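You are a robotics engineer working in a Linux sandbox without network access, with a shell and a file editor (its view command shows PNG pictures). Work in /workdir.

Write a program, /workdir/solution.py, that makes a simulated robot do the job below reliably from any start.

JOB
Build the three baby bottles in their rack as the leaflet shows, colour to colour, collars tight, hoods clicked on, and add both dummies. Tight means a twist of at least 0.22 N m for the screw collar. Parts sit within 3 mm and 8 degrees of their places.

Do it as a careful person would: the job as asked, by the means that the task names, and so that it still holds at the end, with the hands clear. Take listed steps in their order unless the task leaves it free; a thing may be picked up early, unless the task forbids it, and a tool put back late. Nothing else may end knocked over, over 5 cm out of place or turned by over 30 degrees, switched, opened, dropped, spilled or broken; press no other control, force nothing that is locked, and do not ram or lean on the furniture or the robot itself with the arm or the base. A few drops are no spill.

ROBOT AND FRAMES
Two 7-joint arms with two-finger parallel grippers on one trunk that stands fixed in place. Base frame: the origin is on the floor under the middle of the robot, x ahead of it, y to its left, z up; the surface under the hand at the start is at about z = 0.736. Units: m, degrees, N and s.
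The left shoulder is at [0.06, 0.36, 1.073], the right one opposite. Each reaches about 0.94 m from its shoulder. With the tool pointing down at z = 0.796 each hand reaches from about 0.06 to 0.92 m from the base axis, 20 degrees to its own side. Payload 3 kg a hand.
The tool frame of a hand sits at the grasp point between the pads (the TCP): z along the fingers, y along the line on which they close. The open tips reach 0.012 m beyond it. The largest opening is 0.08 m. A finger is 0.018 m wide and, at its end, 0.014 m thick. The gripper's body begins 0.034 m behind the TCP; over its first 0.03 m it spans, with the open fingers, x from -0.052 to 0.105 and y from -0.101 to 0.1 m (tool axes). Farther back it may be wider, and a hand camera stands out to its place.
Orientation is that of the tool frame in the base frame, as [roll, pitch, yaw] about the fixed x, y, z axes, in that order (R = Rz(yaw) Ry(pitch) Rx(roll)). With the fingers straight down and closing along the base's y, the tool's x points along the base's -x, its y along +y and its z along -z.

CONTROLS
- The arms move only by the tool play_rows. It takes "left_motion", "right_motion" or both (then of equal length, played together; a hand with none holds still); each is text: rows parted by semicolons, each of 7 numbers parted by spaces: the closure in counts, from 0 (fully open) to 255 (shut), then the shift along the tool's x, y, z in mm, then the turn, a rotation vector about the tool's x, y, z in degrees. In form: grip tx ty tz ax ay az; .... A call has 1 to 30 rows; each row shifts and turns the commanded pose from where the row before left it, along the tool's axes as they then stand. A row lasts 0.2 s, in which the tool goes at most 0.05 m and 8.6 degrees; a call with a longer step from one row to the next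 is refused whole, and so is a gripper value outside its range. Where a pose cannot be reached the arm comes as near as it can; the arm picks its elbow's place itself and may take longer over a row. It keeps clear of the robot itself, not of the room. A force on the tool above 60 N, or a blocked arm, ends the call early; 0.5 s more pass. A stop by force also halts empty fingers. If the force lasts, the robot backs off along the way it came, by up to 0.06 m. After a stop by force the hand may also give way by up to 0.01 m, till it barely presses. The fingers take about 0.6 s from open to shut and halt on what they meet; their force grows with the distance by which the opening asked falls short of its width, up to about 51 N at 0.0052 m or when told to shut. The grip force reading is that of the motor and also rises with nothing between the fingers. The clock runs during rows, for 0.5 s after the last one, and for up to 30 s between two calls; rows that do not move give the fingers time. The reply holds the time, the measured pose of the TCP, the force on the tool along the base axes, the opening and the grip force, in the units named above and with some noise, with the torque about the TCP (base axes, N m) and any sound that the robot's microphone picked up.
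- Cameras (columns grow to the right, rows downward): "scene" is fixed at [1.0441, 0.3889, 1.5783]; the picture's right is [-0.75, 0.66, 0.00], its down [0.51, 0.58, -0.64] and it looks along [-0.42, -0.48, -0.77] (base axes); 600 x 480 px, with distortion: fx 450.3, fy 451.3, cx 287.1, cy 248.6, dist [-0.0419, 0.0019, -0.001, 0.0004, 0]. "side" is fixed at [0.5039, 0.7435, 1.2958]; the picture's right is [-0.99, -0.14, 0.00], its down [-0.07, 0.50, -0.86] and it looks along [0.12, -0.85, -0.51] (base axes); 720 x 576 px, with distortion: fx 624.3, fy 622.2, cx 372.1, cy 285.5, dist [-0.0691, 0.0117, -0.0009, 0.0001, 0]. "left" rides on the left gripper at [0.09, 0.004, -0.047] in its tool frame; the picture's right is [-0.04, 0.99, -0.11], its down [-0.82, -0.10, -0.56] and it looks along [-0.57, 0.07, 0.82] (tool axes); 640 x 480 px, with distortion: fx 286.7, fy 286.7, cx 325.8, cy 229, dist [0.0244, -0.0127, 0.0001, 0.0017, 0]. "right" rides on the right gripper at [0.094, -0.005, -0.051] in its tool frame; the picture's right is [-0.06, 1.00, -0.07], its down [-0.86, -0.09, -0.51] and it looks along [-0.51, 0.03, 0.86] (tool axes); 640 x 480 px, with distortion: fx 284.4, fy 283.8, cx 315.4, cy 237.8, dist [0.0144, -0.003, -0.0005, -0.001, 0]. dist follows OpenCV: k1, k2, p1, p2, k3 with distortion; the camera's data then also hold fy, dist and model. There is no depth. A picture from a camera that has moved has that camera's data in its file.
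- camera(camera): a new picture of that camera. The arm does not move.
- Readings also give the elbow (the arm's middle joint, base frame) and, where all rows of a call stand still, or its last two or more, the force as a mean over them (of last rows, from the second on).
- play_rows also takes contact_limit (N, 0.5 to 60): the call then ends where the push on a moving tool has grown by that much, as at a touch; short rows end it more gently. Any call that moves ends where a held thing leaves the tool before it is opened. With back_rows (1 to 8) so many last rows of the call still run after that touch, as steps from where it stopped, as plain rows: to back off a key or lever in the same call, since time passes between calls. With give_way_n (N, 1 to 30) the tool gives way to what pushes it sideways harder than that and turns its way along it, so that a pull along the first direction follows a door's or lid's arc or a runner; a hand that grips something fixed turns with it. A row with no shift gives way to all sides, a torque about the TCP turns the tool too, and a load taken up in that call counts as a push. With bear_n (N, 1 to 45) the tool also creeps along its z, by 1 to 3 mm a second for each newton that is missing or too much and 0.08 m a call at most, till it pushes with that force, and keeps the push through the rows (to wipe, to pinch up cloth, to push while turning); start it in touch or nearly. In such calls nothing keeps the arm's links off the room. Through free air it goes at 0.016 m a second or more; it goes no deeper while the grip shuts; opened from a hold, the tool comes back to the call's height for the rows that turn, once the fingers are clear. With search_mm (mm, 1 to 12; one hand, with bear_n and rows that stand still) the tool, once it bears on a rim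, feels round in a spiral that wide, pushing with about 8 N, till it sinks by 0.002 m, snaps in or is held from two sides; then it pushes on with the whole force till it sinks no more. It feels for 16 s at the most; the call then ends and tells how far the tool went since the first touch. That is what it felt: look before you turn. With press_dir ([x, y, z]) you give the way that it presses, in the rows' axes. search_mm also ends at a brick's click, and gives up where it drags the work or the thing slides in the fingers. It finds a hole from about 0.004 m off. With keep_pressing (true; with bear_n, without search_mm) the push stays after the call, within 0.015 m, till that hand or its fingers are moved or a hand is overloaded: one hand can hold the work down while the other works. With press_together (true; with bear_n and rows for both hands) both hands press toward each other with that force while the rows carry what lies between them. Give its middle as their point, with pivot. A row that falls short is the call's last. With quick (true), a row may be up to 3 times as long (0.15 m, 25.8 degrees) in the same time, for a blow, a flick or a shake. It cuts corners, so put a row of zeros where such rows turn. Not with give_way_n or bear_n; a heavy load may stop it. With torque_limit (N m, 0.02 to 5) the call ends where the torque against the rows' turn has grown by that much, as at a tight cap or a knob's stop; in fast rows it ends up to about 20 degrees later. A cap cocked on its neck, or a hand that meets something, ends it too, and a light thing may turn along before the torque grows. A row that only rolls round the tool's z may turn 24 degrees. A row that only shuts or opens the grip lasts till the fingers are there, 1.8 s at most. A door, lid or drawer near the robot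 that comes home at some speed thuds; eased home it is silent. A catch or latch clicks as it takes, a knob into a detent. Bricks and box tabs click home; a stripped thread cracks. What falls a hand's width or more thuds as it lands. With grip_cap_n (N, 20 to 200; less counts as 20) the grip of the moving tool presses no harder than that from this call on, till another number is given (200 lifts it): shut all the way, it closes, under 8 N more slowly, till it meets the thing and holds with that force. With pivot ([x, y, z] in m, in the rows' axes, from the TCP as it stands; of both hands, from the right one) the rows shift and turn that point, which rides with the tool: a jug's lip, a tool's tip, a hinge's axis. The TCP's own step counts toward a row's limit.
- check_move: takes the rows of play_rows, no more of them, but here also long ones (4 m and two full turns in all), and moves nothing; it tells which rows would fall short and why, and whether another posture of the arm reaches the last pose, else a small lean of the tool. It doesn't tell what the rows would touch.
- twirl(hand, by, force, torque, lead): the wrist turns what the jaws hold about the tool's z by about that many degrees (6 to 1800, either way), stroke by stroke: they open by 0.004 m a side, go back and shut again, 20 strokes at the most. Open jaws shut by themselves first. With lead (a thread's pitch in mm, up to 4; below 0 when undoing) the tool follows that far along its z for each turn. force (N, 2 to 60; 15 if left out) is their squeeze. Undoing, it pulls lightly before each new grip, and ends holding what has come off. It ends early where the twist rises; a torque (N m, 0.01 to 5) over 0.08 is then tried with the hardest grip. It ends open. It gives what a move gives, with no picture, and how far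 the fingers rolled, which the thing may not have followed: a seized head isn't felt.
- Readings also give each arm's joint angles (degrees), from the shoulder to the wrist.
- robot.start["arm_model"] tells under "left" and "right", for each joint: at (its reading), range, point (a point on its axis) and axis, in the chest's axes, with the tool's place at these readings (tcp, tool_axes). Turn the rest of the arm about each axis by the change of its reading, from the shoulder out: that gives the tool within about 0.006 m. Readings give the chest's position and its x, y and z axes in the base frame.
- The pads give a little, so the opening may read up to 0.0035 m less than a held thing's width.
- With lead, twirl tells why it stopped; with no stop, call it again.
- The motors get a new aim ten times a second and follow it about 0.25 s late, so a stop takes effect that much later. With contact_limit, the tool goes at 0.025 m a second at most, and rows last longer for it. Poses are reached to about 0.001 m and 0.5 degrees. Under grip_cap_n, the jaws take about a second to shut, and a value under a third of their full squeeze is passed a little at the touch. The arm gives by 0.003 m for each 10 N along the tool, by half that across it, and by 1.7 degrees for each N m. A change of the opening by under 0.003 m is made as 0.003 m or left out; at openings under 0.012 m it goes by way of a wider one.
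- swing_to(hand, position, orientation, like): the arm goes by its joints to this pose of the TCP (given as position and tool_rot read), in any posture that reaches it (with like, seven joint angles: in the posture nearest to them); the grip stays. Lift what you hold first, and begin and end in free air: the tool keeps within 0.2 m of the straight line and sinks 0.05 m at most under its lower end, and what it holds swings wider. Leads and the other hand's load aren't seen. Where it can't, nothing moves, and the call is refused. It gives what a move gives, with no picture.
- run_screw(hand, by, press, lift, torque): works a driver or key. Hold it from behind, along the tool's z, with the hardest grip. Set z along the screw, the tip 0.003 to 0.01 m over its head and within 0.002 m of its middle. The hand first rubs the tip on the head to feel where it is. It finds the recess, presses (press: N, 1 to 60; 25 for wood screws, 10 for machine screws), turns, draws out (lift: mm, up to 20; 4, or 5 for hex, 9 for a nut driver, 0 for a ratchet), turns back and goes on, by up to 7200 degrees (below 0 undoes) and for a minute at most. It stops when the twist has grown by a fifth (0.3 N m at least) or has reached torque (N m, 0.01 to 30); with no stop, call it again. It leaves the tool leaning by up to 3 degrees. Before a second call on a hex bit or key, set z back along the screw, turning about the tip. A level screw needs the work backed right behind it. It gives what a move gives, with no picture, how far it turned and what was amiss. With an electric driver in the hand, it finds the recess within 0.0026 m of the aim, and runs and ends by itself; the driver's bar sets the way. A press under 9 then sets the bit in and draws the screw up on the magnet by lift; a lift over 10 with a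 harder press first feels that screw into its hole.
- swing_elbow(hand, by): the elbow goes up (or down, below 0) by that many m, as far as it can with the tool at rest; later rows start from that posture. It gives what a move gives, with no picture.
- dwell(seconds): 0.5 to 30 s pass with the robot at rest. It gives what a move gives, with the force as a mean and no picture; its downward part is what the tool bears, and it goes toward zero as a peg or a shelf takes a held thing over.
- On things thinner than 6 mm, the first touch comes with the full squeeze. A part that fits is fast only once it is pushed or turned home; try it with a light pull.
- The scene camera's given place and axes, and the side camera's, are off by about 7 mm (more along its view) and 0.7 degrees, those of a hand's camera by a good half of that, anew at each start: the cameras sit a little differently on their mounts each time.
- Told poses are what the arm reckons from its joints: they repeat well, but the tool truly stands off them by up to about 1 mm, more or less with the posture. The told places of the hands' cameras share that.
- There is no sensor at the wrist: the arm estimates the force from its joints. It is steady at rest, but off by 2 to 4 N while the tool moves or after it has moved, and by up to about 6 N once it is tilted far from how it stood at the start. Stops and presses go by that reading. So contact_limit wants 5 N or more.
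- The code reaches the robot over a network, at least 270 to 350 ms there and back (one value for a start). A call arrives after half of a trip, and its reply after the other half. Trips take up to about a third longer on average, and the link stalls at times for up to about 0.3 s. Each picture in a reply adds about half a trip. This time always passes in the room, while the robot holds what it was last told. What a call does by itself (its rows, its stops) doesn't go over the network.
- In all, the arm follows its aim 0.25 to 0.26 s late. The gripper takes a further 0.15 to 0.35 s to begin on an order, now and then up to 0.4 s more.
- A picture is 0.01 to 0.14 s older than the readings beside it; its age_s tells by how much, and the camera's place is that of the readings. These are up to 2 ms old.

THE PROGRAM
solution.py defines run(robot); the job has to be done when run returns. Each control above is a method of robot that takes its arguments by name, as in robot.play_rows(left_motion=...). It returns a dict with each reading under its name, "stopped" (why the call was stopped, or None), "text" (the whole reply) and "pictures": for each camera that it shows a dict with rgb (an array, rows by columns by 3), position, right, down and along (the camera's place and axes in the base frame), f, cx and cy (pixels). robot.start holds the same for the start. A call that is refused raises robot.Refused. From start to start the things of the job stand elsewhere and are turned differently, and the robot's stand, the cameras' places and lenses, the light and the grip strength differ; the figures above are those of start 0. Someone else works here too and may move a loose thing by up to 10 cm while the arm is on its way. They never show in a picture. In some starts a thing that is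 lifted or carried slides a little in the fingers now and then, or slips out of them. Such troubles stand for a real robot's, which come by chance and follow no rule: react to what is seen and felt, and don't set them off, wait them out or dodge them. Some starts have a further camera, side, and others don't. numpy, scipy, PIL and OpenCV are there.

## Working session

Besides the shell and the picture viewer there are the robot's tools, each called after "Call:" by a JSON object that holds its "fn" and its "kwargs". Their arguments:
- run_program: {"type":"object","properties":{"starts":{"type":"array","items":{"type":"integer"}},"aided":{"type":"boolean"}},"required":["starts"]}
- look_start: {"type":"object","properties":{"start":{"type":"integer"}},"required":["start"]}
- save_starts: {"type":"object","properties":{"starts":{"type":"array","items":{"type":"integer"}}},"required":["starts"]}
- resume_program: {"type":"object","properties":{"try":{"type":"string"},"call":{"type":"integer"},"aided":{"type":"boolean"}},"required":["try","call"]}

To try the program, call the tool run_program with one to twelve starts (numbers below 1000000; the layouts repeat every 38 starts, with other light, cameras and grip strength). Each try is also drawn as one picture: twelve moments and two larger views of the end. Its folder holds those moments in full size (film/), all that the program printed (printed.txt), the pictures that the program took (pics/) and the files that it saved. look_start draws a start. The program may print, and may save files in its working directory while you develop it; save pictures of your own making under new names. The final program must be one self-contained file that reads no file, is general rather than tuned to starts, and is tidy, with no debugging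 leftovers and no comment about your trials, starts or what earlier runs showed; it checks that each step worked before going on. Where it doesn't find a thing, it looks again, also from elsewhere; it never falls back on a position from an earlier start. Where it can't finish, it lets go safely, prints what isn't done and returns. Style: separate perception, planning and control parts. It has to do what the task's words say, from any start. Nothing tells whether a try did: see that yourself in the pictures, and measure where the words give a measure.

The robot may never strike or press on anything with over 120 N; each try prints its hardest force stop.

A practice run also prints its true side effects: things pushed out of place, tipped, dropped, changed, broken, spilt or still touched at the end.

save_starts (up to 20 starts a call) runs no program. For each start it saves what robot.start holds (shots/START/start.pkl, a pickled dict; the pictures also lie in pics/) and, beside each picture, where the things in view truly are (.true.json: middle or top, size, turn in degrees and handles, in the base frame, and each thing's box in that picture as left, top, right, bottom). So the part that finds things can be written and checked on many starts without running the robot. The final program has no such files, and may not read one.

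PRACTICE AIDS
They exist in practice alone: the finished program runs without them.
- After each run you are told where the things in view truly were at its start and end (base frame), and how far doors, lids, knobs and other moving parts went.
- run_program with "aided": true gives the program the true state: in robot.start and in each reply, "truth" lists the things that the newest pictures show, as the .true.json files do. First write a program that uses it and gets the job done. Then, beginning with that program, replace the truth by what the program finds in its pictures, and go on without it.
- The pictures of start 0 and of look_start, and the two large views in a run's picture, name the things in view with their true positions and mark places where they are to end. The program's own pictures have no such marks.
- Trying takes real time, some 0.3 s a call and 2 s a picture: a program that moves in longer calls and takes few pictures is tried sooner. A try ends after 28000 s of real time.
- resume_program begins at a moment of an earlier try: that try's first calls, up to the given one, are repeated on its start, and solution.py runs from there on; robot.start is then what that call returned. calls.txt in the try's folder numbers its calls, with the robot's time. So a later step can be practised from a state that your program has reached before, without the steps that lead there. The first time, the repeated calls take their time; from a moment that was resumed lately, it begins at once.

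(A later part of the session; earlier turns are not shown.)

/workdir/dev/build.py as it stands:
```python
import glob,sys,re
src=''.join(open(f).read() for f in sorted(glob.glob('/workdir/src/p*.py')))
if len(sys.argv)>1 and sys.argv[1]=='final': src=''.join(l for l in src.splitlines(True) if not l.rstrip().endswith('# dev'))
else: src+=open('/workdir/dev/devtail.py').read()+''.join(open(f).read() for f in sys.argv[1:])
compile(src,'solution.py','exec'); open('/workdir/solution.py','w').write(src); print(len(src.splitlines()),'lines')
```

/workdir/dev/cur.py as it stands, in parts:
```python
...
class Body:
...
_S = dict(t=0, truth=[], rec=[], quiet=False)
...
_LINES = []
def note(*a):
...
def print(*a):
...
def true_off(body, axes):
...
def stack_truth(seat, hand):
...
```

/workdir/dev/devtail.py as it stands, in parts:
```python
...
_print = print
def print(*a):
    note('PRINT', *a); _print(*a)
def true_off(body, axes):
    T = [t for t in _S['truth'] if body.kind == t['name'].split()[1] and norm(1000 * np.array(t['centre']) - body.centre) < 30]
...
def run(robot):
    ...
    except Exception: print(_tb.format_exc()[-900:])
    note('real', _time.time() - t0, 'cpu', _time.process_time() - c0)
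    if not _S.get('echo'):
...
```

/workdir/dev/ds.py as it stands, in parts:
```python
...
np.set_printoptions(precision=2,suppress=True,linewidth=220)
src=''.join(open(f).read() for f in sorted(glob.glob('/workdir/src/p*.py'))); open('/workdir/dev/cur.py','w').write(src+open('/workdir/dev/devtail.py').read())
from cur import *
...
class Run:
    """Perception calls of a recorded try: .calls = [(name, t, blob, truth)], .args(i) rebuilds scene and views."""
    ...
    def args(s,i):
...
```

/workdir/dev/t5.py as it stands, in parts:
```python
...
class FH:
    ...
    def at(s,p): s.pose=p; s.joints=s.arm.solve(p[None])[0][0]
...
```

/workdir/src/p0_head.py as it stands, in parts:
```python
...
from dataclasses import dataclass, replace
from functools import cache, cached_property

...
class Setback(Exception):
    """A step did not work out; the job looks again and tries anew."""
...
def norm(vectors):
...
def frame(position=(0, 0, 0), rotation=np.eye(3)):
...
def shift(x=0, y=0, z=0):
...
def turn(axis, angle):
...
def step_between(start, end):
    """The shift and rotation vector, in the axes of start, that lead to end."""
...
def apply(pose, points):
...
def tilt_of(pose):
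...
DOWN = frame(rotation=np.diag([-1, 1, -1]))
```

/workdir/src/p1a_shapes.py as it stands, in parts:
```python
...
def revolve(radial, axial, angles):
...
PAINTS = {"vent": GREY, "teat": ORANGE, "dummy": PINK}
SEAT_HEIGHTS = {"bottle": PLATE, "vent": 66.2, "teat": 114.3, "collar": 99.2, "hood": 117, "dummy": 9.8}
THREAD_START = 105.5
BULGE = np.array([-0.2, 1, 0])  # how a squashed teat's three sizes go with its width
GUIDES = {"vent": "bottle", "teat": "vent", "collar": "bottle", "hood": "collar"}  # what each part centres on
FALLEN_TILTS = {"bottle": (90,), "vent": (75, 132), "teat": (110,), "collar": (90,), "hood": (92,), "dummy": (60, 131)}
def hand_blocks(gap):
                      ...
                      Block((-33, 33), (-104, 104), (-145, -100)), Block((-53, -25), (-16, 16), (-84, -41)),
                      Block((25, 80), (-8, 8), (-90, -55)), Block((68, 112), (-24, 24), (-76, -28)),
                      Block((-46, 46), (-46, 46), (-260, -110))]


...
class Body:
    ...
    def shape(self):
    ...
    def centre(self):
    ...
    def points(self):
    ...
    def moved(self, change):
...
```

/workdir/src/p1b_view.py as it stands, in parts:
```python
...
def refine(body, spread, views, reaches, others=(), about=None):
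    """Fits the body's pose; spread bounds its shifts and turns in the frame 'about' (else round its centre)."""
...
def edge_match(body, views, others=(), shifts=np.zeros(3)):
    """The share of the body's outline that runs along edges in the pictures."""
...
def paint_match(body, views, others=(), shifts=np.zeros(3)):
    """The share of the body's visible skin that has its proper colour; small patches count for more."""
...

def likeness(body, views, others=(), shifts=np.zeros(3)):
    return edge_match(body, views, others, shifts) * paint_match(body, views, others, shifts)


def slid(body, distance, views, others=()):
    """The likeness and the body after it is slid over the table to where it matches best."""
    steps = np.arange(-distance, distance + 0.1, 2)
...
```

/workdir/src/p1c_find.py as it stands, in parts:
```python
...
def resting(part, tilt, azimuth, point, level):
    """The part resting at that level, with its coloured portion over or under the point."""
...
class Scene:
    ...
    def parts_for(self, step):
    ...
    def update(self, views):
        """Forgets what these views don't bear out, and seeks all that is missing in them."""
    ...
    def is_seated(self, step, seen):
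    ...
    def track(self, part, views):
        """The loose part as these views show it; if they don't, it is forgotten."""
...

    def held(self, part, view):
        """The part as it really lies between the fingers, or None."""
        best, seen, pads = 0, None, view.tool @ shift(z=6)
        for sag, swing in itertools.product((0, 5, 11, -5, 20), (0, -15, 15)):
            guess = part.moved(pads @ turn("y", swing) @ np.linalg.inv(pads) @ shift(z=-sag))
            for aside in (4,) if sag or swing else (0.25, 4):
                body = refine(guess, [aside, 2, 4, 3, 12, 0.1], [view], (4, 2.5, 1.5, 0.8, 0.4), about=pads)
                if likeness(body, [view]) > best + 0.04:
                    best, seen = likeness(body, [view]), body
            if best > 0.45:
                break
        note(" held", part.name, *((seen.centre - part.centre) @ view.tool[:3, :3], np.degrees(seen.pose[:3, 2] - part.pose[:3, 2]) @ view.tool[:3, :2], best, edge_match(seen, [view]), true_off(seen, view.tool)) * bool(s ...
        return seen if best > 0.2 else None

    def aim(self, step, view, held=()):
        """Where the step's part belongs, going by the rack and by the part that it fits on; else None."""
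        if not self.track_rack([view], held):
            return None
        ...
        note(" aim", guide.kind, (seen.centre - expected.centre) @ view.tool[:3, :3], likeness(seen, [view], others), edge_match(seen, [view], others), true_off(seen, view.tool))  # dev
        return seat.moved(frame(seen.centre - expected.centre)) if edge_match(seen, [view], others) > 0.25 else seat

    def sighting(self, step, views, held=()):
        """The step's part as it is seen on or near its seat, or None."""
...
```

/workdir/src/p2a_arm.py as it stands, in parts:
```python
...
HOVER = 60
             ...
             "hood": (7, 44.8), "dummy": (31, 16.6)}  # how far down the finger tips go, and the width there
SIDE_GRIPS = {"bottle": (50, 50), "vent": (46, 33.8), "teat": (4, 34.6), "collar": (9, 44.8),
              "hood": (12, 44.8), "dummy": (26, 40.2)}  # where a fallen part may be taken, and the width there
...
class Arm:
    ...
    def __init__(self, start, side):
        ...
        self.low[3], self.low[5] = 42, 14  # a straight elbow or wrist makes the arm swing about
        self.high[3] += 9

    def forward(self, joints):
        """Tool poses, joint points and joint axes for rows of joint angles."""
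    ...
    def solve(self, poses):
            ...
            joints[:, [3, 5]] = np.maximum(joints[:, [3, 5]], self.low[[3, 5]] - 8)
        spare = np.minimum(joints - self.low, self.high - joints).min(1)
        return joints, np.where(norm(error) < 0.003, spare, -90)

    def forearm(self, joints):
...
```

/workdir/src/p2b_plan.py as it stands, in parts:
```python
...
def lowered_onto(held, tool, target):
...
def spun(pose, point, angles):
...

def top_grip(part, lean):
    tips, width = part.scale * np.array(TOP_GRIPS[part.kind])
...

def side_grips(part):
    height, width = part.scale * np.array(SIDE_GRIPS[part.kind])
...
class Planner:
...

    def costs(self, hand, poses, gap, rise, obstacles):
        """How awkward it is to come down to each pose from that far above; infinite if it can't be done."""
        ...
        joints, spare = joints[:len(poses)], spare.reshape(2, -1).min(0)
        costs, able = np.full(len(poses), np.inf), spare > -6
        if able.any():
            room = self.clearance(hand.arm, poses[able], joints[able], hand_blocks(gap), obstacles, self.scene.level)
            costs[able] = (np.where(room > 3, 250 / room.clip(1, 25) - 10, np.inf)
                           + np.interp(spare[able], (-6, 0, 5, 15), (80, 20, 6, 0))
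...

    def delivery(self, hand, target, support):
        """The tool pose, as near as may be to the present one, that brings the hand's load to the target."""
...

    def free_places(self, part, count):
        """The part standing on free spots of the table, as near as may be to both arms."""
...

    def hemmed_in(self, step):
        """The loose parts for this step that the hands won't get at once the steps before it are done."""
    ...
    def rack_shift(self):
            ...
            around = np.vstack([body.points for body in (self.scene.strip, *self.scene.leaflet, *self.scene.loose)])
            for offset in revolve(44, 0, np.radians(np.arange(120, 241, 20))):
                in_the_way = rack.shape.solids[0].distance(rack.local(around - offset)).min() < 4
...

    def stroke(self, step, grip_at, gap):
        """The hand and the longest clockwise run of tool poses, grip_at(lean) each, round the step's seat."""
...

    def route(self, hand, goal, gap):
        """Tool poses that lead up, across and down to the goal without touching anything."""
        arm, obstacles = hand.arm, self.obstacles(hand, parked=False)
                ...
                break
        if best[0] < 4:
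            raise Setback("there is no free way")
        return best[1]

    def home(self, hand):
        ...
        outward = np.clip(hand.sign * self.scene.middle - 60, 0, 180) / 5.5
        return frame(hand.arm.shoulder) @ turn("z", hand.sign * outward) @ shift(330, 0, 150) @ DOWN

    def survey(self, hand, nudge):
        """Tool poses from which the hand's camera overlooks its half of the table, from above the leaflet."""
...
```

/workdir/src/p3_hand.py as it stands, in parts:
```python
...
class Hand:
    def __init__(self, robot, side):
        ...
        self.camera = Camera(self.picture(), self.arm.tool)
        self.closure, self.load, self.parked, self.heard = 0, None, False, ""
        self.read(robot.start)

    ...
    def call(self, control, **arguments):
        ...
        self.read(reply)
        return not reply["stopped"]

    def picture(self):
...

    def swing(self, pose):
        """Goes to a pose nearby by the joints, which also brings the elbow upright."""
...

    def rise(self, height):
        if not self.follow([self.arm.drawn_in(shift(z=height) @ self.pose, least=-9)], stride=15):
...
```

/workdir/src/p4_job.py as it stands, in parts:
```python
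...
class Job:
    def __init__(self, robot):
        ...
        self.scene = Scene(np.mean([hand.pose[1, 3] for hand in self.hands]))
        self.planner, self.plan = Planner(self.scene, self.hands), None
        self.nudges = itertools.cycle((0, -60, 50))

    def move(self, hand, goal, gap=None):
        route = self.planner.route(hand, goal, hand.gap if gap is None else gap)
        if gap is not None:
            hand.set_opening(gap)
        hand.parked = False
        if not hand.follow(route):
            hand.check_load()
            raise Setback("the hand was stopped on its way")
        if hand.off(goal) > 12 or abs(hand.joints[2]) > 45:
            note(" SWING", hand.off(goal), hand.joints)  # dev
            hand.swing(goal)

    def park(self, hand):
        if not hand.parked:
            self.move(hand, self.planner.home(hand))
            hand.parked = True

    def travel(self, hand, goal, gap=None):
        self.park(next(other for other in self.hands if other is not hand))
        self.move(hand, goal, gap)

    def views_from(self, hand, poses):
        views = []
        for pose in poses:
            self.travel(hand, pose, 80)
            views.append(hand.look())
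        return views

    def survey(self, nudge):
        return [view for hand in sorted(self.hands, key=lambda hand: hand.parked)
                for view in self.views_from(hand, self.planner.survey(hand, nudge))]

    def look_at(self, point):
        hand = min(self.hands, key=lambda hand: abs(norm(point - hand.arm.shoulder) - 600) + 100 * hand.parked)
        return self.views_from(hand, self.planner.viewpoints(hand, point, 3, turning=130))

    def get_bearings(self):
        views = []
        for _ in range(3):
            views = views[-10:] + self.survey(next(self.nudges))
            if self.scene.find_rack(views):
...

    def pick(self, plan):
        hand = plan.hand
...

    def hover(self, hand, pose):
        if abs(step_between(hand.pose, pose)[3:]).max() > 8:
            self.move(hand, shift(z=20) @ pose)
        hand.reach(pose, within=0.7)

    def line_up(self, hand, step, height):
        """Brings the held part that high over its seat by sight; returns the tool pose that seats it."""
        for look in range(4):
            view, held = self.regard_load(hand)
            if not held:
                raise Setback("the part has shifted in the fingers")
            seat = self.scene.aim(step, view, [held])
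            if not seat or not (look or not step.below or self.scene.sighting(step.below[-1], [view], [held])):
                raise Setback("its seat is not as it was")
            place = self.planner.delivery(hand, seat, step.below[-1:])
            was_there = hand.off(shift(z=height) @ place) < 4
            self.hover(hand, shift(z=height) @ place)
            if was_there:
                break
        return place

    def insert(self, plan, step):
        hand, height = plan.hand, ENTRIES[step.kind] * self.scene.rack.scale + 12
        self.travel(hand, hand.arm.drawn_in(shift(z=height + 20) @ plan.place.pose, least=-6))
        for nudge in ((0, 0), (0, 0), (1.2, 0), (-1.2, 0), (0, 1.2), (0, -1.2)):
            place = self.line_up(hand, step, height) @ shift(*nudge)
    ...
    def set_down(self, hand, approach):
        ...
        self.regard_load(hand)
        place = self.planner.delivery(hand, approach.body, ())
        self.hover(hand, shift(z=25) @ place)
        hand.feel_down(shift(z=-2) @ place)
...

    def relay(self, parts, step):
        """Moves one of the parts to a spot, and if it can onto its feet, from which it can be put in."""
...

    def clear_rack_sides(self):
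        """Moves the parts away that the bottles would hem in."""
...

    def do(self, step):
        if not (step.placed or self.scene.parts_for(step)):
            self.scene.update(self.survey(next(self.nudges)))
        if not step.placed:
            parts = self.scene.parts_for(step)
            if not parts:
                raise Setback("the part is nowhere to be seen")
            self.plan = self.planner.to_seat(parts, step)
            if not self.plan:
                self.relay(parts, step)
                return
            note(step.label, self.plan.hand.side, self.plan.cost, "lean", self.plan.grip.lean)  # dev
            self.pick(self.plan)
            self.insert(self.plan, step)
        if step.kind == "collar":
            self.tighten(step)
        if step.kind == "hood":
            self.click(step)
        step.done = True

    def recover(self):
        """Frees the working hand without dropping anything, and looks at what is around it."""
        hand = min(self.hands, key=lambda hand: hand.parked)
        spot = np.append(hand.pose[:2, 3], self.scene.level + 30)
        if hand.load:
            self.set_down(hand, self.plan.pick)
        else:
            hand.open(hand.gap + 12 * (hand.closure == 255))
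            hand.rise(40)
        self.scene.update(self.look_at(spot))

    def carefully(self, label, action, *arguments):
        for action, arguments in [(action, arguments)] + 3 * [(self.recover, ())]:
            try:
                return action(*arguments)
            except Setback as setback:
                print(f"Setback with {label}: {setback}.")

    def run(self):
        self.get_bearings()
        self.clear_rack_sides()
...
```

```bash
cd /workdir
python3 - <<'E'
import re
def sub(f,a,b,n=1):
    s=open(f).read(); assert s.count(a)>=1,(f,a); open(f,'w').write(s.replace(a,b) if n==0 else s.replace(a,b,n))
def between(f,a,b,new):
    s=open(f).read(); i=s.index(a); j=s.index(b,i) if b else len(s); open(f,'w').write(s[:i]+new+s[j:])
open('dev/ed.py','w').write('''def sub(f,a,b):
    f='/workdir/src/'+f; s=open(f).read(); assert s.count(a)==1,(f,a,s.count(a)); open(f,'w').write(s.replace(a,b))
def between(f,a,b,new):
    f='/workdir/src/'+f; s=open(f).read(); i=s.index(a); j=s.index(b,i) if b else len(s); open(f,'w').write(s[:i]+new+s[j:])
SH,VI,FI,AR,PL,HA,JO='p1a_shapes.py p1b_view.py p1c_find.py p2a_arm.py p2b_plan.py p3_hand.py p4_job.py'.split()
''')
E
cp -r src dev/src_019; cd dev; python3 - <<'E'
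from ed import *
between(SH,'SEAT_HEIGHTS =','GUIDES =','''SEAT_HEIGHTS = {"bottle": 6.8, "vent": 67, "teat": 115.7, "collar": 100.3, "hood": 119, "dummy": 9.8}
THREAD_START, THREAD_PITCH = 106.6, 4
SOFT = {"teat": 0.717, "hood": 0.94}  # what a grip leaves of their width, at least
BULGE = np.array([-0.27, 1, 0.1])  # how a squashed part's three sizes go with its width
''')
sub(SH,'(-76, -28))','(-76, -31))')
between(VI,'def likeness(','def slid(','''def likeness(body, views, others=(), shifts=np.zeros(3)):
    weight = 0.5 if body.kind == "bottle" else 1  # its band is see-through and pales when seen aslant
    return edge_match(body, views, others, shifts) * paint_match(body, views, others, shifts) ** weight


''')
between(FI,'    def held(','    def aim(','''    def held(self, part, view):
        """The part as it lies between the fingers, or None; it counts as shifted only if that is plain to see."""
        pads = frame(apply(view.tool, [[0, 0, 6]])[0], part.pose[:3, :3])
        sags, best, seen = (0, 5, 11, -5, 20), 0, None
        for doubt, spread, guesses in ((0, [0.1, 2, 1, 0.3, 0.1, 0], [(0, 0)]),
                                       (0.05, [0.1, 2, 4, 0.3, 0.1, 0], itertools.product(sags, [0])),
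                                       (0.12, [4, 2, 4, 3, 12, 0], itertools.product(sags, (0, -15, 15)))):
            for sag, swing in guesses if best < 0.45 else ():
                guess = part.moved(pads @ turn("y", swing) @ np.linalg.inv(pads) @ shift(z=-sag))
                body = refine(guess, spread, [view], (4, 2.5, 1.5, 0.8, 0.4)[not doubt:], about=pads)
                score = likeness(body, [view]) - doubt
                if score > best:
                    best, seen = score, body
        note(" held", part.name, *((seen.centre - part.centre) @ view.tool[:3, :3], np.degrees(seen.pose[:3, 2] - part.pose[:3, 2]) @ view.tool[:3, :2], best, true_off(seen, view.tool))) if seen else None  # dev
        return seen if best > 0.18 else None

''')
sub(FI,'''        return seat.moved(frame(seen.centre - expected.centre)) if edge_match(seen, [view], others) > 0.25 else seat''',
'''        return seat.moved(frame(seen.centre - expected.centre)) if edge_match(seen, [view], others) > 0.25 else seat''')
sub(AR,'''        spare = np.minimum(joints - self.low, self.high - joints).min(1)
''','''        off_other_shoulder = norm(points[:, 4, :2] - self.shoulder[:2] * [1, -1])
        spare = np.minimum(np.minimum(joints - self.low, self.high - joints).min(1), (off_other_shoulder - 310) / 4)
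''')
sub(AR,'''        self.high[3] += 9
''','''        self.high[3] += 9
        self.missed = []  # poses that the arm has turned out not to reach
''')
sub(AR,'''        return joints, np.where(norm(error) < 0.003, spare, -90)
''','''        for missed in self.missed:
            spare[norm(step_between(missed, poses) * [1, 1, 0.3, 3, 3, 3]) < 50] = -90
        return joints, np.where(norm(error) < 0.003, spare, -90)
''')
sub(AR,'''SIDE_GRIPS =''','''COLLAR_TOP, RING = (19.5, 38.8), (6, 59.6)  # the same for turning a collar and for sliding the rack
SIDE_GRIPS =''')
between(PL,'def top_grip(','def side_grips(','''def top_grip(place, scale, lean):
    tips, width = scale * np.array(place)
    height = tips + 12 * abs(np.cos(np.radians(lean))) + 9 * abs(np.sin(np.radians(lean)))
    return Grip(shift(z=height) @ DOWN @ turn("y", lean), lean, width)


def top_grips(part):
    return [top_grip(TOP_GRIPS[part.kind], part.scale, lean)
            for size in (0, 5, 10, 15, *range(20, 93, 8)) for lean in {size, -size}]


''')
between(PL,'    def delivery(','    def free_places(','''    def delivery(self, hand, target, support=()):
        """The tool pose, as near as may be to the present one, that brings the hand's load to the target, or None."""
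        angles = self.SPINS - 180
        poses = spun(lowered_onto(hand.load.moved(hand.pose), hand.pose, target), target.centre, angles)
        costs = self.costs(hand, poses, hand.gap + 9, 40, self.obstacles(hand, but=support), slack=2)
        costs += abs(angles) / 5 + 30 * (angles != 0)
        return poses[costs.argmin()] if costs.min() < np.inf else None

    def refuge(self, hand, origin):
        """Where the hand's load can be set down: where it came from, else upright or as it hangs on a free spot."""
        held = hand.load.moved(hand.pose)
        places = self.free_places(held, 8)
        places += [resting(place, tilt_of(held.pose), 0, place.centre, self.scene.level) for place in places]
        for place in [origin] * bool(tilt_of(origin.pose) < 1) + places + [origin]:
            pose = self.delivery(hand, place)
            if pose is not None:
                return Approach(0, place, pose, hand.width + 14)
        raise Setback("there is no place to set the part down")

''')
sub(PL,'def costs(self, hand, poses, gap, rise, obstacles):','def costs(self, hand, poses, gap, rise, obstacles, slack=0):')
sub(PL,'spare > -6\n','spare > -6 - slack\n')
sub(PL,'np.where(room > 3, 250','np.where(room > 3.5 - slack, 250')
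sub(PL,'''    def hemmed_in(''','''    def fishing(self, parts):
        """The best way to close the fingers anyhow on one of the fallen parts and take it to a free spot, or None."""
        for part in parts:
            lump = replace(part, pose=shift(*part.centre[:2], part.points[:, 2].min()))
            grips = [top_grip((3, min(2 * part.size - 6, 62)), 1, lean) for lean in (0, 15, -15, 30, -30, 45, -45, 60, -60)]
            plan = self.transfer([lump], grips, [(0, place) for place in self.free_places(part, 3)], [part])
            if plan:
                return plan
        return None

    def hemmed_in(''')
sub(PL,'revolve(44, 0,','revolve(42, 0,')
between(PL,'    def stroke(','    def route(','''    def stroke(self, pose_at, gap, but=()):
        """The hand and the longest clockwise run of tool poses, starting from (axis, tool pose) = pose_at(lean)."""
        options = []
        for lean, hand in itertools.product((0, -10, 10, -20, 20, -30, 30), self.hands):
            if lean and options and min(option[0] for option in options) < abs(lean):
                break
            axis, pose = pose_at(lean)
            poses = spun(pose, axis, -self.SPINS)
            costs = self.costs(hand, poses, gap, 45, self.obstacles(hand, but))
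            for first in range(36):
                run = list(itertools.takewhile(lambda index: costs[index] < 45, (first + np.arange(25)) % 36))
                if len(run) > 4:
                    cost = abs(lean) + 250 / len(run) - 10 + costs[run].mean() + 3 * hand.parked
                    options.append((cost, hand, poses[run]))
        if not options:
            raise Setback("no hand gets at it")
        return min(options, key=lambda option: option[0])[1:]

''')
sub(PL,'''    def stroke(self, pose_at, gap, but=()):
        """The hand and the longest clockwise run of tool poses, starting from (axis, tool pose) = pose_at(lean)."""''','''    def stroke(self, place, grip_at, gap, but=()):
        """The hand and the longest clockwise run of tool poses, grip_at(lean) each, round an upright place."""''')
sub(PL,'''            axis, pose = pose_at(lean)
            poses = spun(pose, axis, -self.SPINS)
''','''            poses = place @ turn("z", -self.SPINS) @ grip_at(lean)
''')
sub(PL,'shift(330, 0, 150)','shift(370, 0, 150)')

# control
sub(HA,'''        self.closure, self.load, self.parked, self.heard = 0, None, False, ""
''','''        self.load, self.width = None, 0  # the held part in the tool frame, and its width between the fingers
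        self.closure, self.parked, self.fell_short, self.heard = 0, False, False, ""
''')
sub(HA,'''        return not reply["stopped"]
''','''        self.fell_short = "out of reach" in reply["text"]
        return not (reply["stopped"] or self.fell_short)
''')
between(HA,'    def swing(','    def rise(','''    def raise_elbow(self):
        before = self.joints  # dev
        self.call(self.robot.swing_elbow, hand=self.side, by=0.3)
        note(" ELBOW", before, self.joints)  # dev

    def untangle(self):
        """Swings into the planned posture for the present pose; this takes free air all round."""
        self.call(self.robot.swing_to, hand=self.side, position=(self.pose[:3, 3] / 1000).tolist(),
                  orientation=Rotation.from_matrix(self.pose[:3, :3]).as_euler("xyz", degrees=True).tolist(),
                  like=self.arm.solve(self.pose[None])[0][0].tolist())

''')
open('/workdir/src/'+HA,'a').write('''

class Wrench:
    """Turns a collar by its narrow top. Pressed onto the rack, the bottle holds against the twist."""
    SIDE_PUSH = 12

    def __init__(self, hand, poses, collar, height):
        self.hand, self.home, self.sweep, self.collar, self.height = hand, poses[0], 10 * (len(poses) - 1), collar, height
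        self.opening, self.pace = hand.gap, 20 if tilt_of(poses[0]) > 179 else 8

    def turning(self, angle, pace):
        count = int(np.ceil(abs(angle) / pace))
        return np.tile(step_between(self.home, spun(self.home, self.collar.centre, -angle / count)), (count, 1))

    def shifting(self, offset):
        return np.append(np.asarray(offset) @ self.hand.pose[:3, :3], np.zeros(3))

    def take_hold(self):
        for _ in range(3):
            self.hand.reach(shift(z=self.height) @ self.home, within=0.8)
            self.hand.close(200)
            excess = self.hand.gap + 2 - COLLAR_TOP[1] * self.collar.scale
            if abs(excess) < 3:
                return
            note(" REGRIP", excess)  # dev
            self.hand.open(self.opening)
            self.home = shift(z=1.7 * np.sign(excess)) @ self.home
        raise Setback("the fingers missed the collar")

    def let_go(self, angle):
        self.hand.open(self.opening)
        self.hand.play([self.shifting([0, 0, 14]), *self.turning(-angle, self.pace)])

    def run_down(self, angle):
        for _ in range(int(np.ceil(angle / self.sweep))):
            self.take_hold()
            z = self.hand.pose[2, 3]  # dev
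            self.hand.bear(18, [*np.zeros((4, 6)), *self.turning(self.sweep, self.pace)])
            note(" run", self.sweep, self.height, z - self.home[2, 3], self.hand.pose[2, 3] - self.home[2, 3], self.hand.gap / self.collar.scale, stack_truth(self.collar, self.hand))  # dev
            self.height = max(0, self.height - THREAD_PITCH * self.sweep / 360)
            self.let_go(self.sweep)

    def twist(self, sideways, harder):
        """Turns on in small steps under a hard press, and tells the mean twist that this takes."""
        hand, twists, offset = self.hand, [], np.zeros(3)
        self.take_hold()
        start, rest, idle = hand.pose[:3, 3], hand.force, [hand.torque[2]]
        hand.bear(45, np.zeros((5, 6)))
        idle.append(hand.torque[2])
        for _ in range(11):
            push = self.SIDE_PUSH - 3 * max(0, (hand.pose[:3, 3] - start) @ sideways - 3.5)
            lack = 0.3 * (hand.force - rest + push * sideways) * [1, 1, 0]
            if harder:
                hand.play(self.turning(4, 2) + self.shifting(lack + [0, 0, 0.3 * (hand.force[2] - 52)]) / 2)
            else:
                hand.bear(45, self.turning(4, 2) + self.shifting(lack) / 2)
            offset += lack
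            twists.append(hand.torque[2])
        force, away = hand.force - rest, hand.pose[:3, 3] - start  # dev
        hand.bear(45, self.turning(4, 1) - self.shifting(offset) / 4)
        hand.bear(15, np.zeros((4, 6)))
        hand.open(self.opening)
        idle.append(hand.torque[2])
        hand.play([self.shifting([0, 0, 14])])
        idle.append(hand.torque[2])
        hand.play(self.turning(-48, self.pace))
        note(" twist", np.mean(twists[2:]) - np.mean(idle), np.int32(100 * np.array(twists)).tolist(), np.int32(100 * np.array(idle)).tolist(), -force @ sideways, force[2], away @ sideways, away[2], stack_truth(self.collar, hand))  # dev
        return np.mean(twists[2:]) - np.mean(idle)
''')

# job
between(JO,'    def move(','    def survey(','''    def move(self, hand, goal, gap=None):
        """Takes a free way to the goal; tells whether the arm got there."""
        if abs(hand.joints[2]) > 28:
            hand.raise_elbow()
        route = self.planner.route(hand, goal, hand.gap if gap is None else gap)
        if not route:
            return False
        if gap is not None:
            hand.set_opening(gap)
        hand.parked = False
        if not (hand.follow(route) or hand.fell_short):
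            hand.check_load()
        if abs(hand.joints[2]) > 35:
            hand.raise_elbow()
        return hand.off(goal) < 12

    def park(self, hand):
        for _ in range(3):
            hand.parked = hand.parked or self.move(hand, self.planner.home(hand))
            if hand.parked:
                return
            note(" NO HOME", hand.joints)  # dev
            hand.rise(40)
        raise Setback("the arm finds no way back")

    def travel(self, hand, goal, gap=None):
        """Brings the hand to the goal, if need be by way of its waiting place; the other hand makes room."""
        self.park(next(other for other in self.hands if other is not hand))
        if self.move(hand, goal, gap):
            return
        note(" DETOUR", hand.off(goal), hand.joints)  # dev
        self.park(hand)
        if abs(hand.joints[2]) > 15:
            hand.untangle()
        if not self.move(hand, goal, gap):
            hand.arm.missed.append(goal)
            raise Setback("the arm does not get there")

    def views_from(self, hand, poses):
        self.park(next(other for other in self.hands if other is not hand))
        return [hand.look() for pose in poses if self.move(hand, pose, 80) or hand.off(pose) < 80]

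''')
sub(PL,'''        if best[0] < 4:
            raise Setback("there is no free way")
        return best[1]''','''        return best[1] if best[0] > 4 else None''')
sub(PL,'without touching anything."""','without touching anything, or None."""')
between(JO,'    def pick(','    def hover(','''    def come_down(self, hand, pose, height):
        hand.reach(shift(z=height) @ pose, within=1.3)
        if hand.feel_down(pose) > 3.5:
            raise Setback("something is in the fingers' way")
        hand.reach(pose)

    def pick(self, plan):
        hand = plan.hand
        self.travel(hand, shift(z=HOVER) @ plan.pick.pose, plan.pick.opening)
        part = self.scene.track(min(self.scene.loose, key=lambda part: norm(part.centre - plan.pick.body.centre)), [hand.look()])
        if not part:
            raise Setback("the part is not where it was")
        pick = lowered_onto(plan.pick.body, plan.pick.pose, part)
        self.come_down(hand, pick, min(HOVER, part.points[:, 2].max() - pick[2, 3] + 22))
        hand.close(22)
        note(" grip", hand.gap, plan.grip.width, hand.force)  # dev
        if not SOFT.get(part.kind, 1) * plan.grip.width - 6 < hand.gap < plan.grip.width + 3.5:
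            raise Setback("the fingers missed the part")
        self.scene.loose.remove(part)
        load = np.linalg.inv(hand.pose) @ pick @ np.linalg.inv(plan.grip.pose)
        hand.load, hand.width, self.origin = replace(part, pose=shift(y=-load[1, 3]) @ load), plan.grip.width, part
        hand.rise(HOVER)

    def regard_load(self, hand):
        view = hand.look()
        hand.load.squash = np.clip((hand.gap + 0.5) / hand.width, SOFT.get(hand.load.kind, 1), 1)
        held = self.scene.held(hand.load.moved(view.tool), view)
        if held:
            hand.load = held.moved(np.linalg.inv(view.tool))
        else:
            hand.check_load()
        return view, held

''')
between(JO,'    def hover(','    def insert(','''    def hover(self, hand, pose):
        if abs(step_between(hand.pose, pose)[3:]).max() > 8:
            self.travel(hand, shift(z=20) @ pose)
        hand.reach(pose, within=0.7)

    def line_up(self, hand, step, height):
        """Brings the held part that high over its seat by sight; returns the tool pose that seats it."""
        for _ in range(4):
            view, held = self.regard_load(hand)
            if not held:
                raise Setback("the part has shifted in the fingers")
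            seat = self.scene.aim(step, view, [held])
            if not seat:
                raise Setback("the rack is not where it was")
            place = self.planner.delivery(hand, seat, step.below[-1:])
            if place is None:
                raise Setback("the part has shifted too far in the fingers")
            was_there = hand.off(shift(z=height) @ place) < 4
            self.hover(hand, shift(z=height) @ place)
            if was_there:
                break
        return place

''')
sub(JO,'((0, 0), (0, 0), (1.2, 0), (-1.2, 0), (0, 1.2), (0, -1.2))','((0, 0), (0, 0), (1.3, 0), (-1.3, 0), (0, 1.2), (0, -1.2), (2.6, 0), (-2.6, 0))')
sub(JO,'''        place = self.planner.delivery(hand, approach.body, ())
''','''        place = self.planner.delivery(hand, approach.body)
        if place is None:
            place = approach.pose
''')
between(JO,'    def relay(','    def clear_rack_sides(','''    def fish_out(self, plan):
        """Takes a fallen part out of a tight spot, however the fingers get hold of it."""
        hand = plan.hand
        self.travel(hand, shift(z=HOVER) @ plan.pick.pose, plan.pick.opening)
        hand.feel_down(plan.pick.pose)
        hand.close(22)
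        hand.load, hand.width, self.origin = plan.pick.body.moved(np.linalg.inv(hand.pose)), plan.grip.width, plan.place.body
        hand.check_load()
        hand.rise(HOVER)
        self.travel(hand, shift(z=HOVER) @ plan.place.pose)
        hand.feel_down(plan.place.pose)
        hand.open(plan.place.opening)
        hand.rise(HOVER)
        self.scene.update(self.look_at(plan.place.body.centre) + self.look_at(plan.pick.body.centre))

    def relay(self, parts, step):
        """Moves one of the parts to a spot, and if it can onto its feet, from which it can be put in."""
        if plan := self.planner.to_table(parts, step):
            note("RELAY", step.kind, plan.hand.side, plan.cost, plan.grip.lean, plan.place.body.centre, tilt_of(plan.place.body.pose))  # dev
            self.pick(plan)
            self.set_down(plan.hand, plan.place)
        elif plan := self.planner.fishing(parts):
            note("FISH", step.kind, plan.hand.side, plan.cost, plan.grip.lean, plan.place.body.centre)  # dev
            self.fish_out(plan)
        else:
            raise Setback("no hand gets at the part")

    def tighten(self, step):
        collar = self.scene.seat(step)
        thread, opening = (THREAD_START - SEAT_HEIGHTS["collar"]) * collar.scale, 2 * collar.size + 5
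        hand, poses = self.planner.stroke(shift(z=-thread) @ collar.pose, lambda lean: top_grip(COLLAR_TOP, collar.scale, lean).pose,
                                          opening, [step, *step.below])
        self.travel(hand, shift(z=45) @ poses[0], opening)
        view = hand.look()
        seat, seen = self.scene.aim(step, view), self.scene.sighting(step, [view])
        if not (seat and self.scene.is_seated(step, seen)):
            raise Setback("the collar is not where it was")
        poses = frame(seat.centre - collar.centre) @ poses
        wrench = Wrench(hand, poses, seat, np.clip(thread + seen.centre[2] - seat.centre[2], 0, thread + 1))
        self.come_down(hand, shift(z=wrench.height) @ poses[0], 12)
        along_rack = self.scene.rack.pose[:3, 0] * (-1 if step.spot[0] > 0 else 1)
        for angle, harder, enough in ((700, False, 0.32), (0, True, 0.27), (240, True, 0.24)):
            wrench.run_down(angle)
            if wrench.twist(along_rack, harder) > enough:
                break
        else:
            raise Setback("the collar does not get tight")
        hand.rise(40)

    def click(self, step):
        hood = self.scene.seat(step)

        def tips_on_top(lean):
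            return shift(z=hood.shape.height * hood.scale) @ DOWN @ turn("y", lean) @ shift(7 * np.sign(lean), 0, -12)

        def has_clicked():
            return any("snap" in hand.heard for hand in self.hands)

        hand, poses = self.planner.stroke(hood.pose, tips_on_top, 0, [step, *step.below])
        press = min(poses, key=hand.off)
        self.travel(hand, shift(z=30) @ press, 0)
        hand.reach(shift(z=12) @ press)
        hand.feel_down(press)
        for force in (20, 33, 45):
            hand.bear(force, np.zeros((6, 6)))
            note(" press", hand.pose[:3, 3] - press[:3, 3], hand.force, hand.heard)  # dev
            if has_clicked():
                break
        else:
            hand.follow([shift(z=-6) @ hand.pose], stride=1)
        hand.follow([shift(z=45) @ hand.pose], stride=12)
        hand.set_opening(60)
        hand.reach(shift(z=35) @ press, within=3)
        if not has_clicked():
            raise Setback("the hood does not click")

    def make_room_at_posts(self):
        """Slides the empty rack a little, if the posts would be out of reach behind the finished bottles."""
        offset, ring = self.planner.rack_shift(), self.scene.seat(self.scene.steps[1])
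        if offset.any():
            opening = RING[1] * ring.scale + 12
            hand, poses = self.planner.stroke(ring.pose, lambda lean: top_grip(RING, ring.scale, lean).pose, opening)
            pose = poses[len(poses) // 2]
            self.travel(hand, shift(z=45) @ pose, opening)
            seat = self.scene.aim(self.scene.steps[1], hand.look())
            if not seat:
                raise Setback("the rack is not where it was")
            self.come_down(hand, frame(seat.centre - ring.centre) @ pose, 25)
            hand.close(200)
            before = hand.pose
            hand.follow([frame(offset) @ hand.pose], stride=3, contact_limit=20)
            self.scene.rack = self.scene.rack.moved(shift(*(hand.pose - before)[:2, 3]))
            hand.open(opening)
            hand.rise(50)
            self.scene.update(self.look_at(self.scene.rack.centre))

''')
between(JO,'    def do(',None,'''    def do(self, step):
        if not (step.placed or self.scene.parts_for(step)):
            self.scene.update(self.survey(next(self.nudges)))
        if not step.placed:
            parts = self.scene.parts_for(step)
            if not parts:
                raise Setback("the part is nowhere to be seen")
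            plan = self.planner.to_seat(parts, step)
            if not plan:
                self.relay(parts, step)
                return
            note(step.label, plan.hand.side, plan.cost, "lean", plan.grip.lean)  # dev
            for hand in self.hands:
                hand.heard = ""
            self.pick(plan)
            self.insert(plan, step)
        if step.kind == "collar":
            self.tighten(step)
        if step.kind == "hood":
            self.click(step)
        step.done = True

    def recover(self):
        """Frees the working hand without dropping anything, and looks at what is around it."""
        hand = min(self.hands, key=lambda hand: (not hand.load, hand.parked))
        spot = np.append(hand.pose[:2, 3], self.scene.level + 30)
        hand.check_load()
        if not hand.load:
            hand.open(hand.gap + 12 * (hand.closure == 255))
        if hand.pose[2, 3] < self.scene.level + 240:
            hand.rise(50)
        if hand.load:
            self.set_down(hand, self.planner.refuge(hand, self.origin))
        self.scene.update(self.look_at(spot))

    def carefully(self, label, action, *arguments):
        for action, arguments in [(action, arguments)] + 4 * [(self.recover, ())]:
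            try:
                return action(*arguments)
            except Setback as setback:
                print(f"Setback with {label}: {setback}.")
        raise Setback("the hands can't be freed for another try")

    def work(self):
        self.get_bearings()
        self.carefully("the rack", self.make_room_at_posts)
        self.clear_rack_sides()
        for tries in (6, 3, 2):
            for step in self.scene.steps:
                for _ in range(tries):
                    if not step.done and all(lower.done for lower in step.below):
                        self.carefully(step.label, self.do, step)
            self.scene.update(self.look_at(self.scene.rack.centre))
            if all(step.done for step in self.scene.steps):
                break

    def withdraw(self, hand):
        """Sets down what the hand may still hold and takes it out of the way."""
        if hand.load:
            hand.feel_down(shift(z=self.scene.level - hand.load.moved(hand.pose).points[:, 2].min()) @ hand.pose)
        if hand.closure == 255:
            hand.open(hand.gap + 14)
            hand.rise(HOVER)
        self.park(hand)

    def run(self):
        for action in [self.work] + [partial(self.withdraw, hand) for hand in self.hands]:
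            try:
                action()
            except Setback as setback:
                print(f"Giving up: {setback}.")
        undone = [step.label for step in self.scene.steps if not step.done]
        print("Not done: " + "; ".join(undone) + "." if undone else "All three bottles are built and both dummies are in.")


def run(robot):
    Job(robot).run()
''')
sub(JO,'self.planner, self.plan = Planner(self.scene, self.hands), None','self.planner = Planner(self.scene, self.hands)\n        self.origin = None  # where the part in the hand came from')
sub('p0_head.py','cache, cached_property','cache, cached_property, partial')
E
export OMP_NUM_THREADS=1 OPENBLAS_NUM_THREADS=1; cat > q2.py <<'E'
from ds import *
for s in (0,25,35,20):
    R=Run('019_start%d'%s); last=-99
    for i,c in enumerate(R.calls):
        if c[0]=='held':
            if c[1]-last>22:
                (sc,part,v),_=R.args(i); cur._S.update(t=c[1],truth=c[3])
                part.squash=np.clip((v.gap+.5)/TOP_GRIPS[part.kind][1]/part.scale,SOFT.get(part.kind,1),1); seen=sc.held(part,v)
                if part.kind in('teat','hood') or not seen or norm((seen.centre-part.centre)@v.tool[:3,[0,2]])>.9 or likeness(seen,[v])<.33: print(s,cur._LINES[-1])
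            last=c[1]
E
python3 q2.py
```

```text
0  301  held vent [0.2 -0.4 0.2] [0.0 -0.0] 0.33 true[-0.2 1.2 0.4] t1
0  343  held teat [-0.0 -0.5 -0.1] [-0.0 -0.0] 0.37 true[-0.6 -0.4 0.5] t0
0  482  held teat [-0.0 -0.5 -0.2] [-0.0 -0.0] 0.33 true[-0.3 0.4 0.5] t0
0  550  held teat [0.0 -0.6 0.2] [-0.0 -0.1] 0.39 true[0.5 0.2 0.6] t0
0  589  held teat [-0.0 -0.4 -0.2] [-0.0 -0.0] 0.34 true[0.3 -0.2 1.1] t0
0 1187  held blue hood [0.0 -0.4 0.1] [-0.0 0.0] 0.51 true[0.0 0.4 -1.2] t0
0 1252  held green hood [0.0 -0.5 0.4] [-0.0 0.0] 0.45 true[0.1 0.3 -0.4] t0
0 1326  held dummy [-0.0 -0.6 -0.0] [-0.0 -0.0] 0.32 true[-0.1 1.0 0.7] t1
0 1361  held dummy [0.0 -0.3 0.0] [-0.0 -0.0] 0.27 true[-1.0 0.6 1.2] t1
25  816  held teat [-0.0 -0.3 -1.0] [-0.0 -0.0] 0.54 true[0.2 0.2 2.2] t0
25  858  held teat [-0.0 -0.3 -1.0] [-0.0 -0.0] 0.55 true[0.0 -0.5 1.9] t0
25 1232  held blue hood [0.1 -0.1 -0.6] [-0.0 0.0] 0.59 true[0.1 0.3 1.1] t0
25 1288  held green hood [0.0 -0.2 -0.0] [-0.0 -0.0] 0.56 true[1.2 0.0 0.2] t1
25 1371  held dummy [-0.4 -0.2 -0.7] [-0.0 -0.0] 0.25 true[1.8 0.1 0.6] t1
35  235  held blue bottle [4.2 2.7 -12.8] [-9.3 -3.8] 0.38 true[5.3 0.9 -4.3] t21
35  528  held teat [0.0 0.4 -0.2] [0.0 0.0] 0.50 true[0.9 0.3 0.1] t0
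35  561  held teat [-0.0 0.3 0.6] [0.0 -0.0] 0.46 true[-0.9 0.1 0.2] t0
35  928  held green hood [0.1 -0.5 1.1] [-0.0 -0.0] 0.57 true[1.4 0.1 -2.9] t0
35 1003  held yellow hood [-0.0 0.4 0.4] [-0.0 0.0] 0.47 
35 1068  held dummy [0.4 0.1 1.0] [-0.0 -0.0] 0.31 true[1.7 -0.1 -0.8] t1
35 1113  held dummy [-2.1 -0.9 4.0] [0.0 0.1] 0.32 true[2.8 -0.5 -2.7] t65
35 1152  held dummy [0.5 -0.4 0.9] [-0.0 0.0] 0.40 true[-1.0 0.4 0.3] t0
20  141  held vent [-0.0 -0.1 0.0] [-0.0 0.0] 0.26 true[-0.4 0.2 0.1] t0
20  470  held teat [-0.0 0.1 -0.4] [-0.0 0.0] 0.49 true[-0.3 1.2 2.4] t0
20  501  held teat [-0.0 0.1 -0.4] [-0.0 0.0] 0.46 true[-0.3 0.6 2.7] t0
20  975  held blue hood [0.0 -0.6 0.1] [-0.0 0.0] 0.46 true[-0.6 0.2 -0.2] t1
20 1034  held blue hood [-0.0 -0.2 -0.1] [-0.0 -0.0] 0.49 true[0.3 0.1 -1.2] t0
20 1101  held blue hood [-0.0 -0.4 -0.2] [-0.0 -0.0] 0.46 true[0.2 -0.5 -0.6] t0
20 1157  held blue hood [-0.0 -0.2 -0.1] [-0.0 0.0] 0.47 true[0.1 -0.2 -0.6] t0
```

```bash
cd /workdir/dev; python3 - <<'E'
from ed import *
between(PL,'''        for part in parts:
            lump =''','''            if plan:
                return plan''','''        for part in parts:
            heights = part.points[:, 2]
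            lump = Body("collar", shift(*part.centre[:2], heights.min()))
            grips = [top_grip((max(3, np.ptp(heights) - 37), width), 1, lean)
                     for width in (34, 48, 62) for lean in (0, 15, -15, 30, -30, 45, -45)]
            plan = self.transfer([lump], grips, [(0, place) for place in self.free_places(lump, 3)])
''')
E
cat t6.py; ls ../runs/01[56]_start*/ -d | wc -l; ls ../runs/015_start0 2>/dev/null
```

```text
from ds import *
from t5 import FH
from multiprocessing import Pool
def simulate(sc,H,out):
    pl=Planner(sc,H); t1=time.time()
    for h in H: h.at(pl.home(h))
    def do(p,tag):
        out.append('%s%s%d/%d'%(tag,p.hand.side[0].upper(),p.grip.lean,p.cost))
        try:
            pl.route(p.hand,shift(z=HOVER)@p.pick.pose,p.pick.opening)
        except Setback: out.append('NOROUTE1')
        p.hand.at(shift(z=HOVER)@p.pick.pose); sc.loose.remove(min(sc.loose,key=lambda b:norm(b.centre-p.pick.body.centre))); p.hand.load=p.pick.body.moved(np.linalg.inv(p.pick.pose)); p.hand.gap=p.grip.width
        try: pl.route(p.hand,shift(z=HOVER+15)@p.place.pose,p.grip.width)
        except Setback: out.append('NOROUTE2')
        p.hand.load=None; p.hand.at(pl.home(p.hand))
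    def relay(parts,s,tag):
        p=pl.to_table(parts,s)
        if not p: out.append(tag+' NORELAY'); return
        t=round(tilt_of(p.place.body.pose)); do(p,'[%s %d>%d@%d,%d]'%(tag,tilt_of(p.pick.body.pose),t,*p.place.body.centre[:2]))
        sc.loose.append(levelled(p.place.body) if t>50 else replace(p.place.body,pose=shift(*p.place.body.centre[:2],sc.level)))
    for s in sc.steps[:2:-1]:
        for part in pl.hemmed_in(s): relay([part],s,'early '+s.kind)
    for s in sc.steps:
        if s is sc.steps[12]:
            o=pl.rack_shift(); sc.rack=sc.rack.moved(frame(o))
            if o.any(): out.append('SHIFT%s'%o.round())
        for _ in range(3):
            p=pl.to_seat(sc.parts_for(s),s)
            if p: do(p,s.kind[0]); break
            relay(sc.parts_for(s),s,s.kind)
        else: out.append(s.kind+' NONE')
        s.placed=True
        if s.kind=='collar':
            h,P=pl.stroke(s,lambda l:top_grip(sc.seat(s),l).pose,55); out.append('(%s%d x%d)'%(h.side[0],round(180-tilt_of(P[0])),len(P)))
        s.done=True
    return ' '.join(map(str,out))+' t %.0f'%(time.time()-t1)
def one(d): return simulate(*pickle.load(open(d+'/scene.pkl','rb')),[d[-7:]])
if __name__=='__main__':
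    for r in Pool(2).imap(one,[d for d in DIRS if int(d.split('start')[1])<38]): print(r)
15
cal.pkl
calls.txt
film
film.png
log.pkl
pics
printed.txt
scene.pkl
solution.py
```

```bash
cd /workdir/dev; export OMP_NUM_THREADS=1 OPENBLAS_NUM_THREADS=1; python3 - <<'E'
s=open('t6.py').read()
s=s.replace('''        try:
            pl.route(p.hand,shift(z=HOVER)@p.pick.pose,p.pick.opening)
        except Setback: out.append('NOROUTE1')''','''        if not pl.route(p.hand,shift(z=HOVER)@p.pick.pose,p.pick.opening): out.append('NOROUTE1')''')
s=s.replace('''        try: pl.route(p.hand,shift(z=HOVER+15)@p.place.pose,p.grip.width)
        except Setback: out.append('NOROUTE2')''','''        if not pl.route(p.hand,shift(z=HOVER+15)@p.place.pose,p.grip.width): out.append('NOROUTE2')''')
s=s.replace('''    for h in H: h.at(pl.home(h))
''','''    for h in H: h.arm.missed=[]; h.at(pl.home(h))
    o=pl.rack_shift(); sc.rack=sc.rack.moved(frame(o))
    if o.any(): out.append('SHIFT%s'%o.round())
''')
s=s[:s.index("        if s is sc.steps[12]")]+s[s.index("        for _ in range(3)"):]
s=s.replace("pl.stroke(s,lambda l:top_grip(sc.seat(s),l).pose,55)","pl.stroke(shift(z=-6.3)@sc.seat(s).pose,lambda l:top_grip(COLLAR_TOP,sc.rack.scale,l).pose,55,[s,*s.below])")
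s=s.replace("        out.append('%s%s%d/%d'","        if p.cost>25 or len(tag)>1: out.append('%s%s%d/%d'")
open('t6.py','w').write(s)
s=open('devtail.py').read()
s=s.replace("    note('PRINT', *a); _print(*a)","    note('PRINT', *a)\n    if not str(a[0]).startswith('Setback'): _print(*a)")
s=s.replace("    note('real',","    _print('setbacks', sum('PRINT Setback' in l for l in _LINES), 'twists', *[l.split()[2] for l in _LINES if l[6:11] == 'twist'])\n    note('real',")
open('devtail.py','w').write(s)
E
time python3 t6.py; cd ..; python3 dev/build.py
```

```text
_start0 (l0 x25) (r0 x25) (r0 x25) dR-10/32 dR-5/35 t 22
start32 (l0 x25) (l0 x25) (r0 x25) hL20/43 dR-10/30 t 25
start10 vL60/75 (l0 x25) (l0 x25) (r0 x25) dR0/49 dR52/67 t 24
start11 [early collar 0>0@540,208]R-5/33 (l0 x25) (r0 x25) (r0 x25) t 26
start13 (l0 x25) (r0 x25) (r0 x25) dR-5/45 dR52/57 t 22
start15 cR28/32 (l0 x25) (l0 x25) (r0 x25) dR-20/48 dR60/47 t 25
_start2 vR20/27 cR28/46 (l0 x25) (l0 x25) (r0 x25) dR-5/35 dL-15/38 t 27
start20 SHIFT[-39.  14.   0.] vR-28/39 vR44/86 (l0 x25) (l0 x25) (l0 x25) hR36/49 [dummy 0>0@600,-133]R0/42 dL-5/38 [dummy 0>0@600,-133]R28/55 dL-5/29 t 67
start22 (r0 x25) (r0 x25) (r0 x25) dR-5/32 dR-10/32 t 24
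start25 (l0 x25) (l0 x25) (l0 x25) dL-28/41 dL-28/47 t 19
start35 (r0 x25) (l0 x25) (l0 x25) [dummy 0>0@440,-76]R-15/55 dL-15/37 [dummy 69>64@492,-36]R-60/209 [dummy 64>0@500,-36]R-28/72 dL-5/40 t 54
_start4 [early collar 0>0@660,-250]R15/30 vR-36/45 (l0 x25) (r0 x25) (r0 x25) dR-5/30 [dummy 68>64@612,-230]R-70/189 dL60/42 t 33
1897 lines
real	3m12.009s
user	6m2.562s
sys	0m2.718s
```

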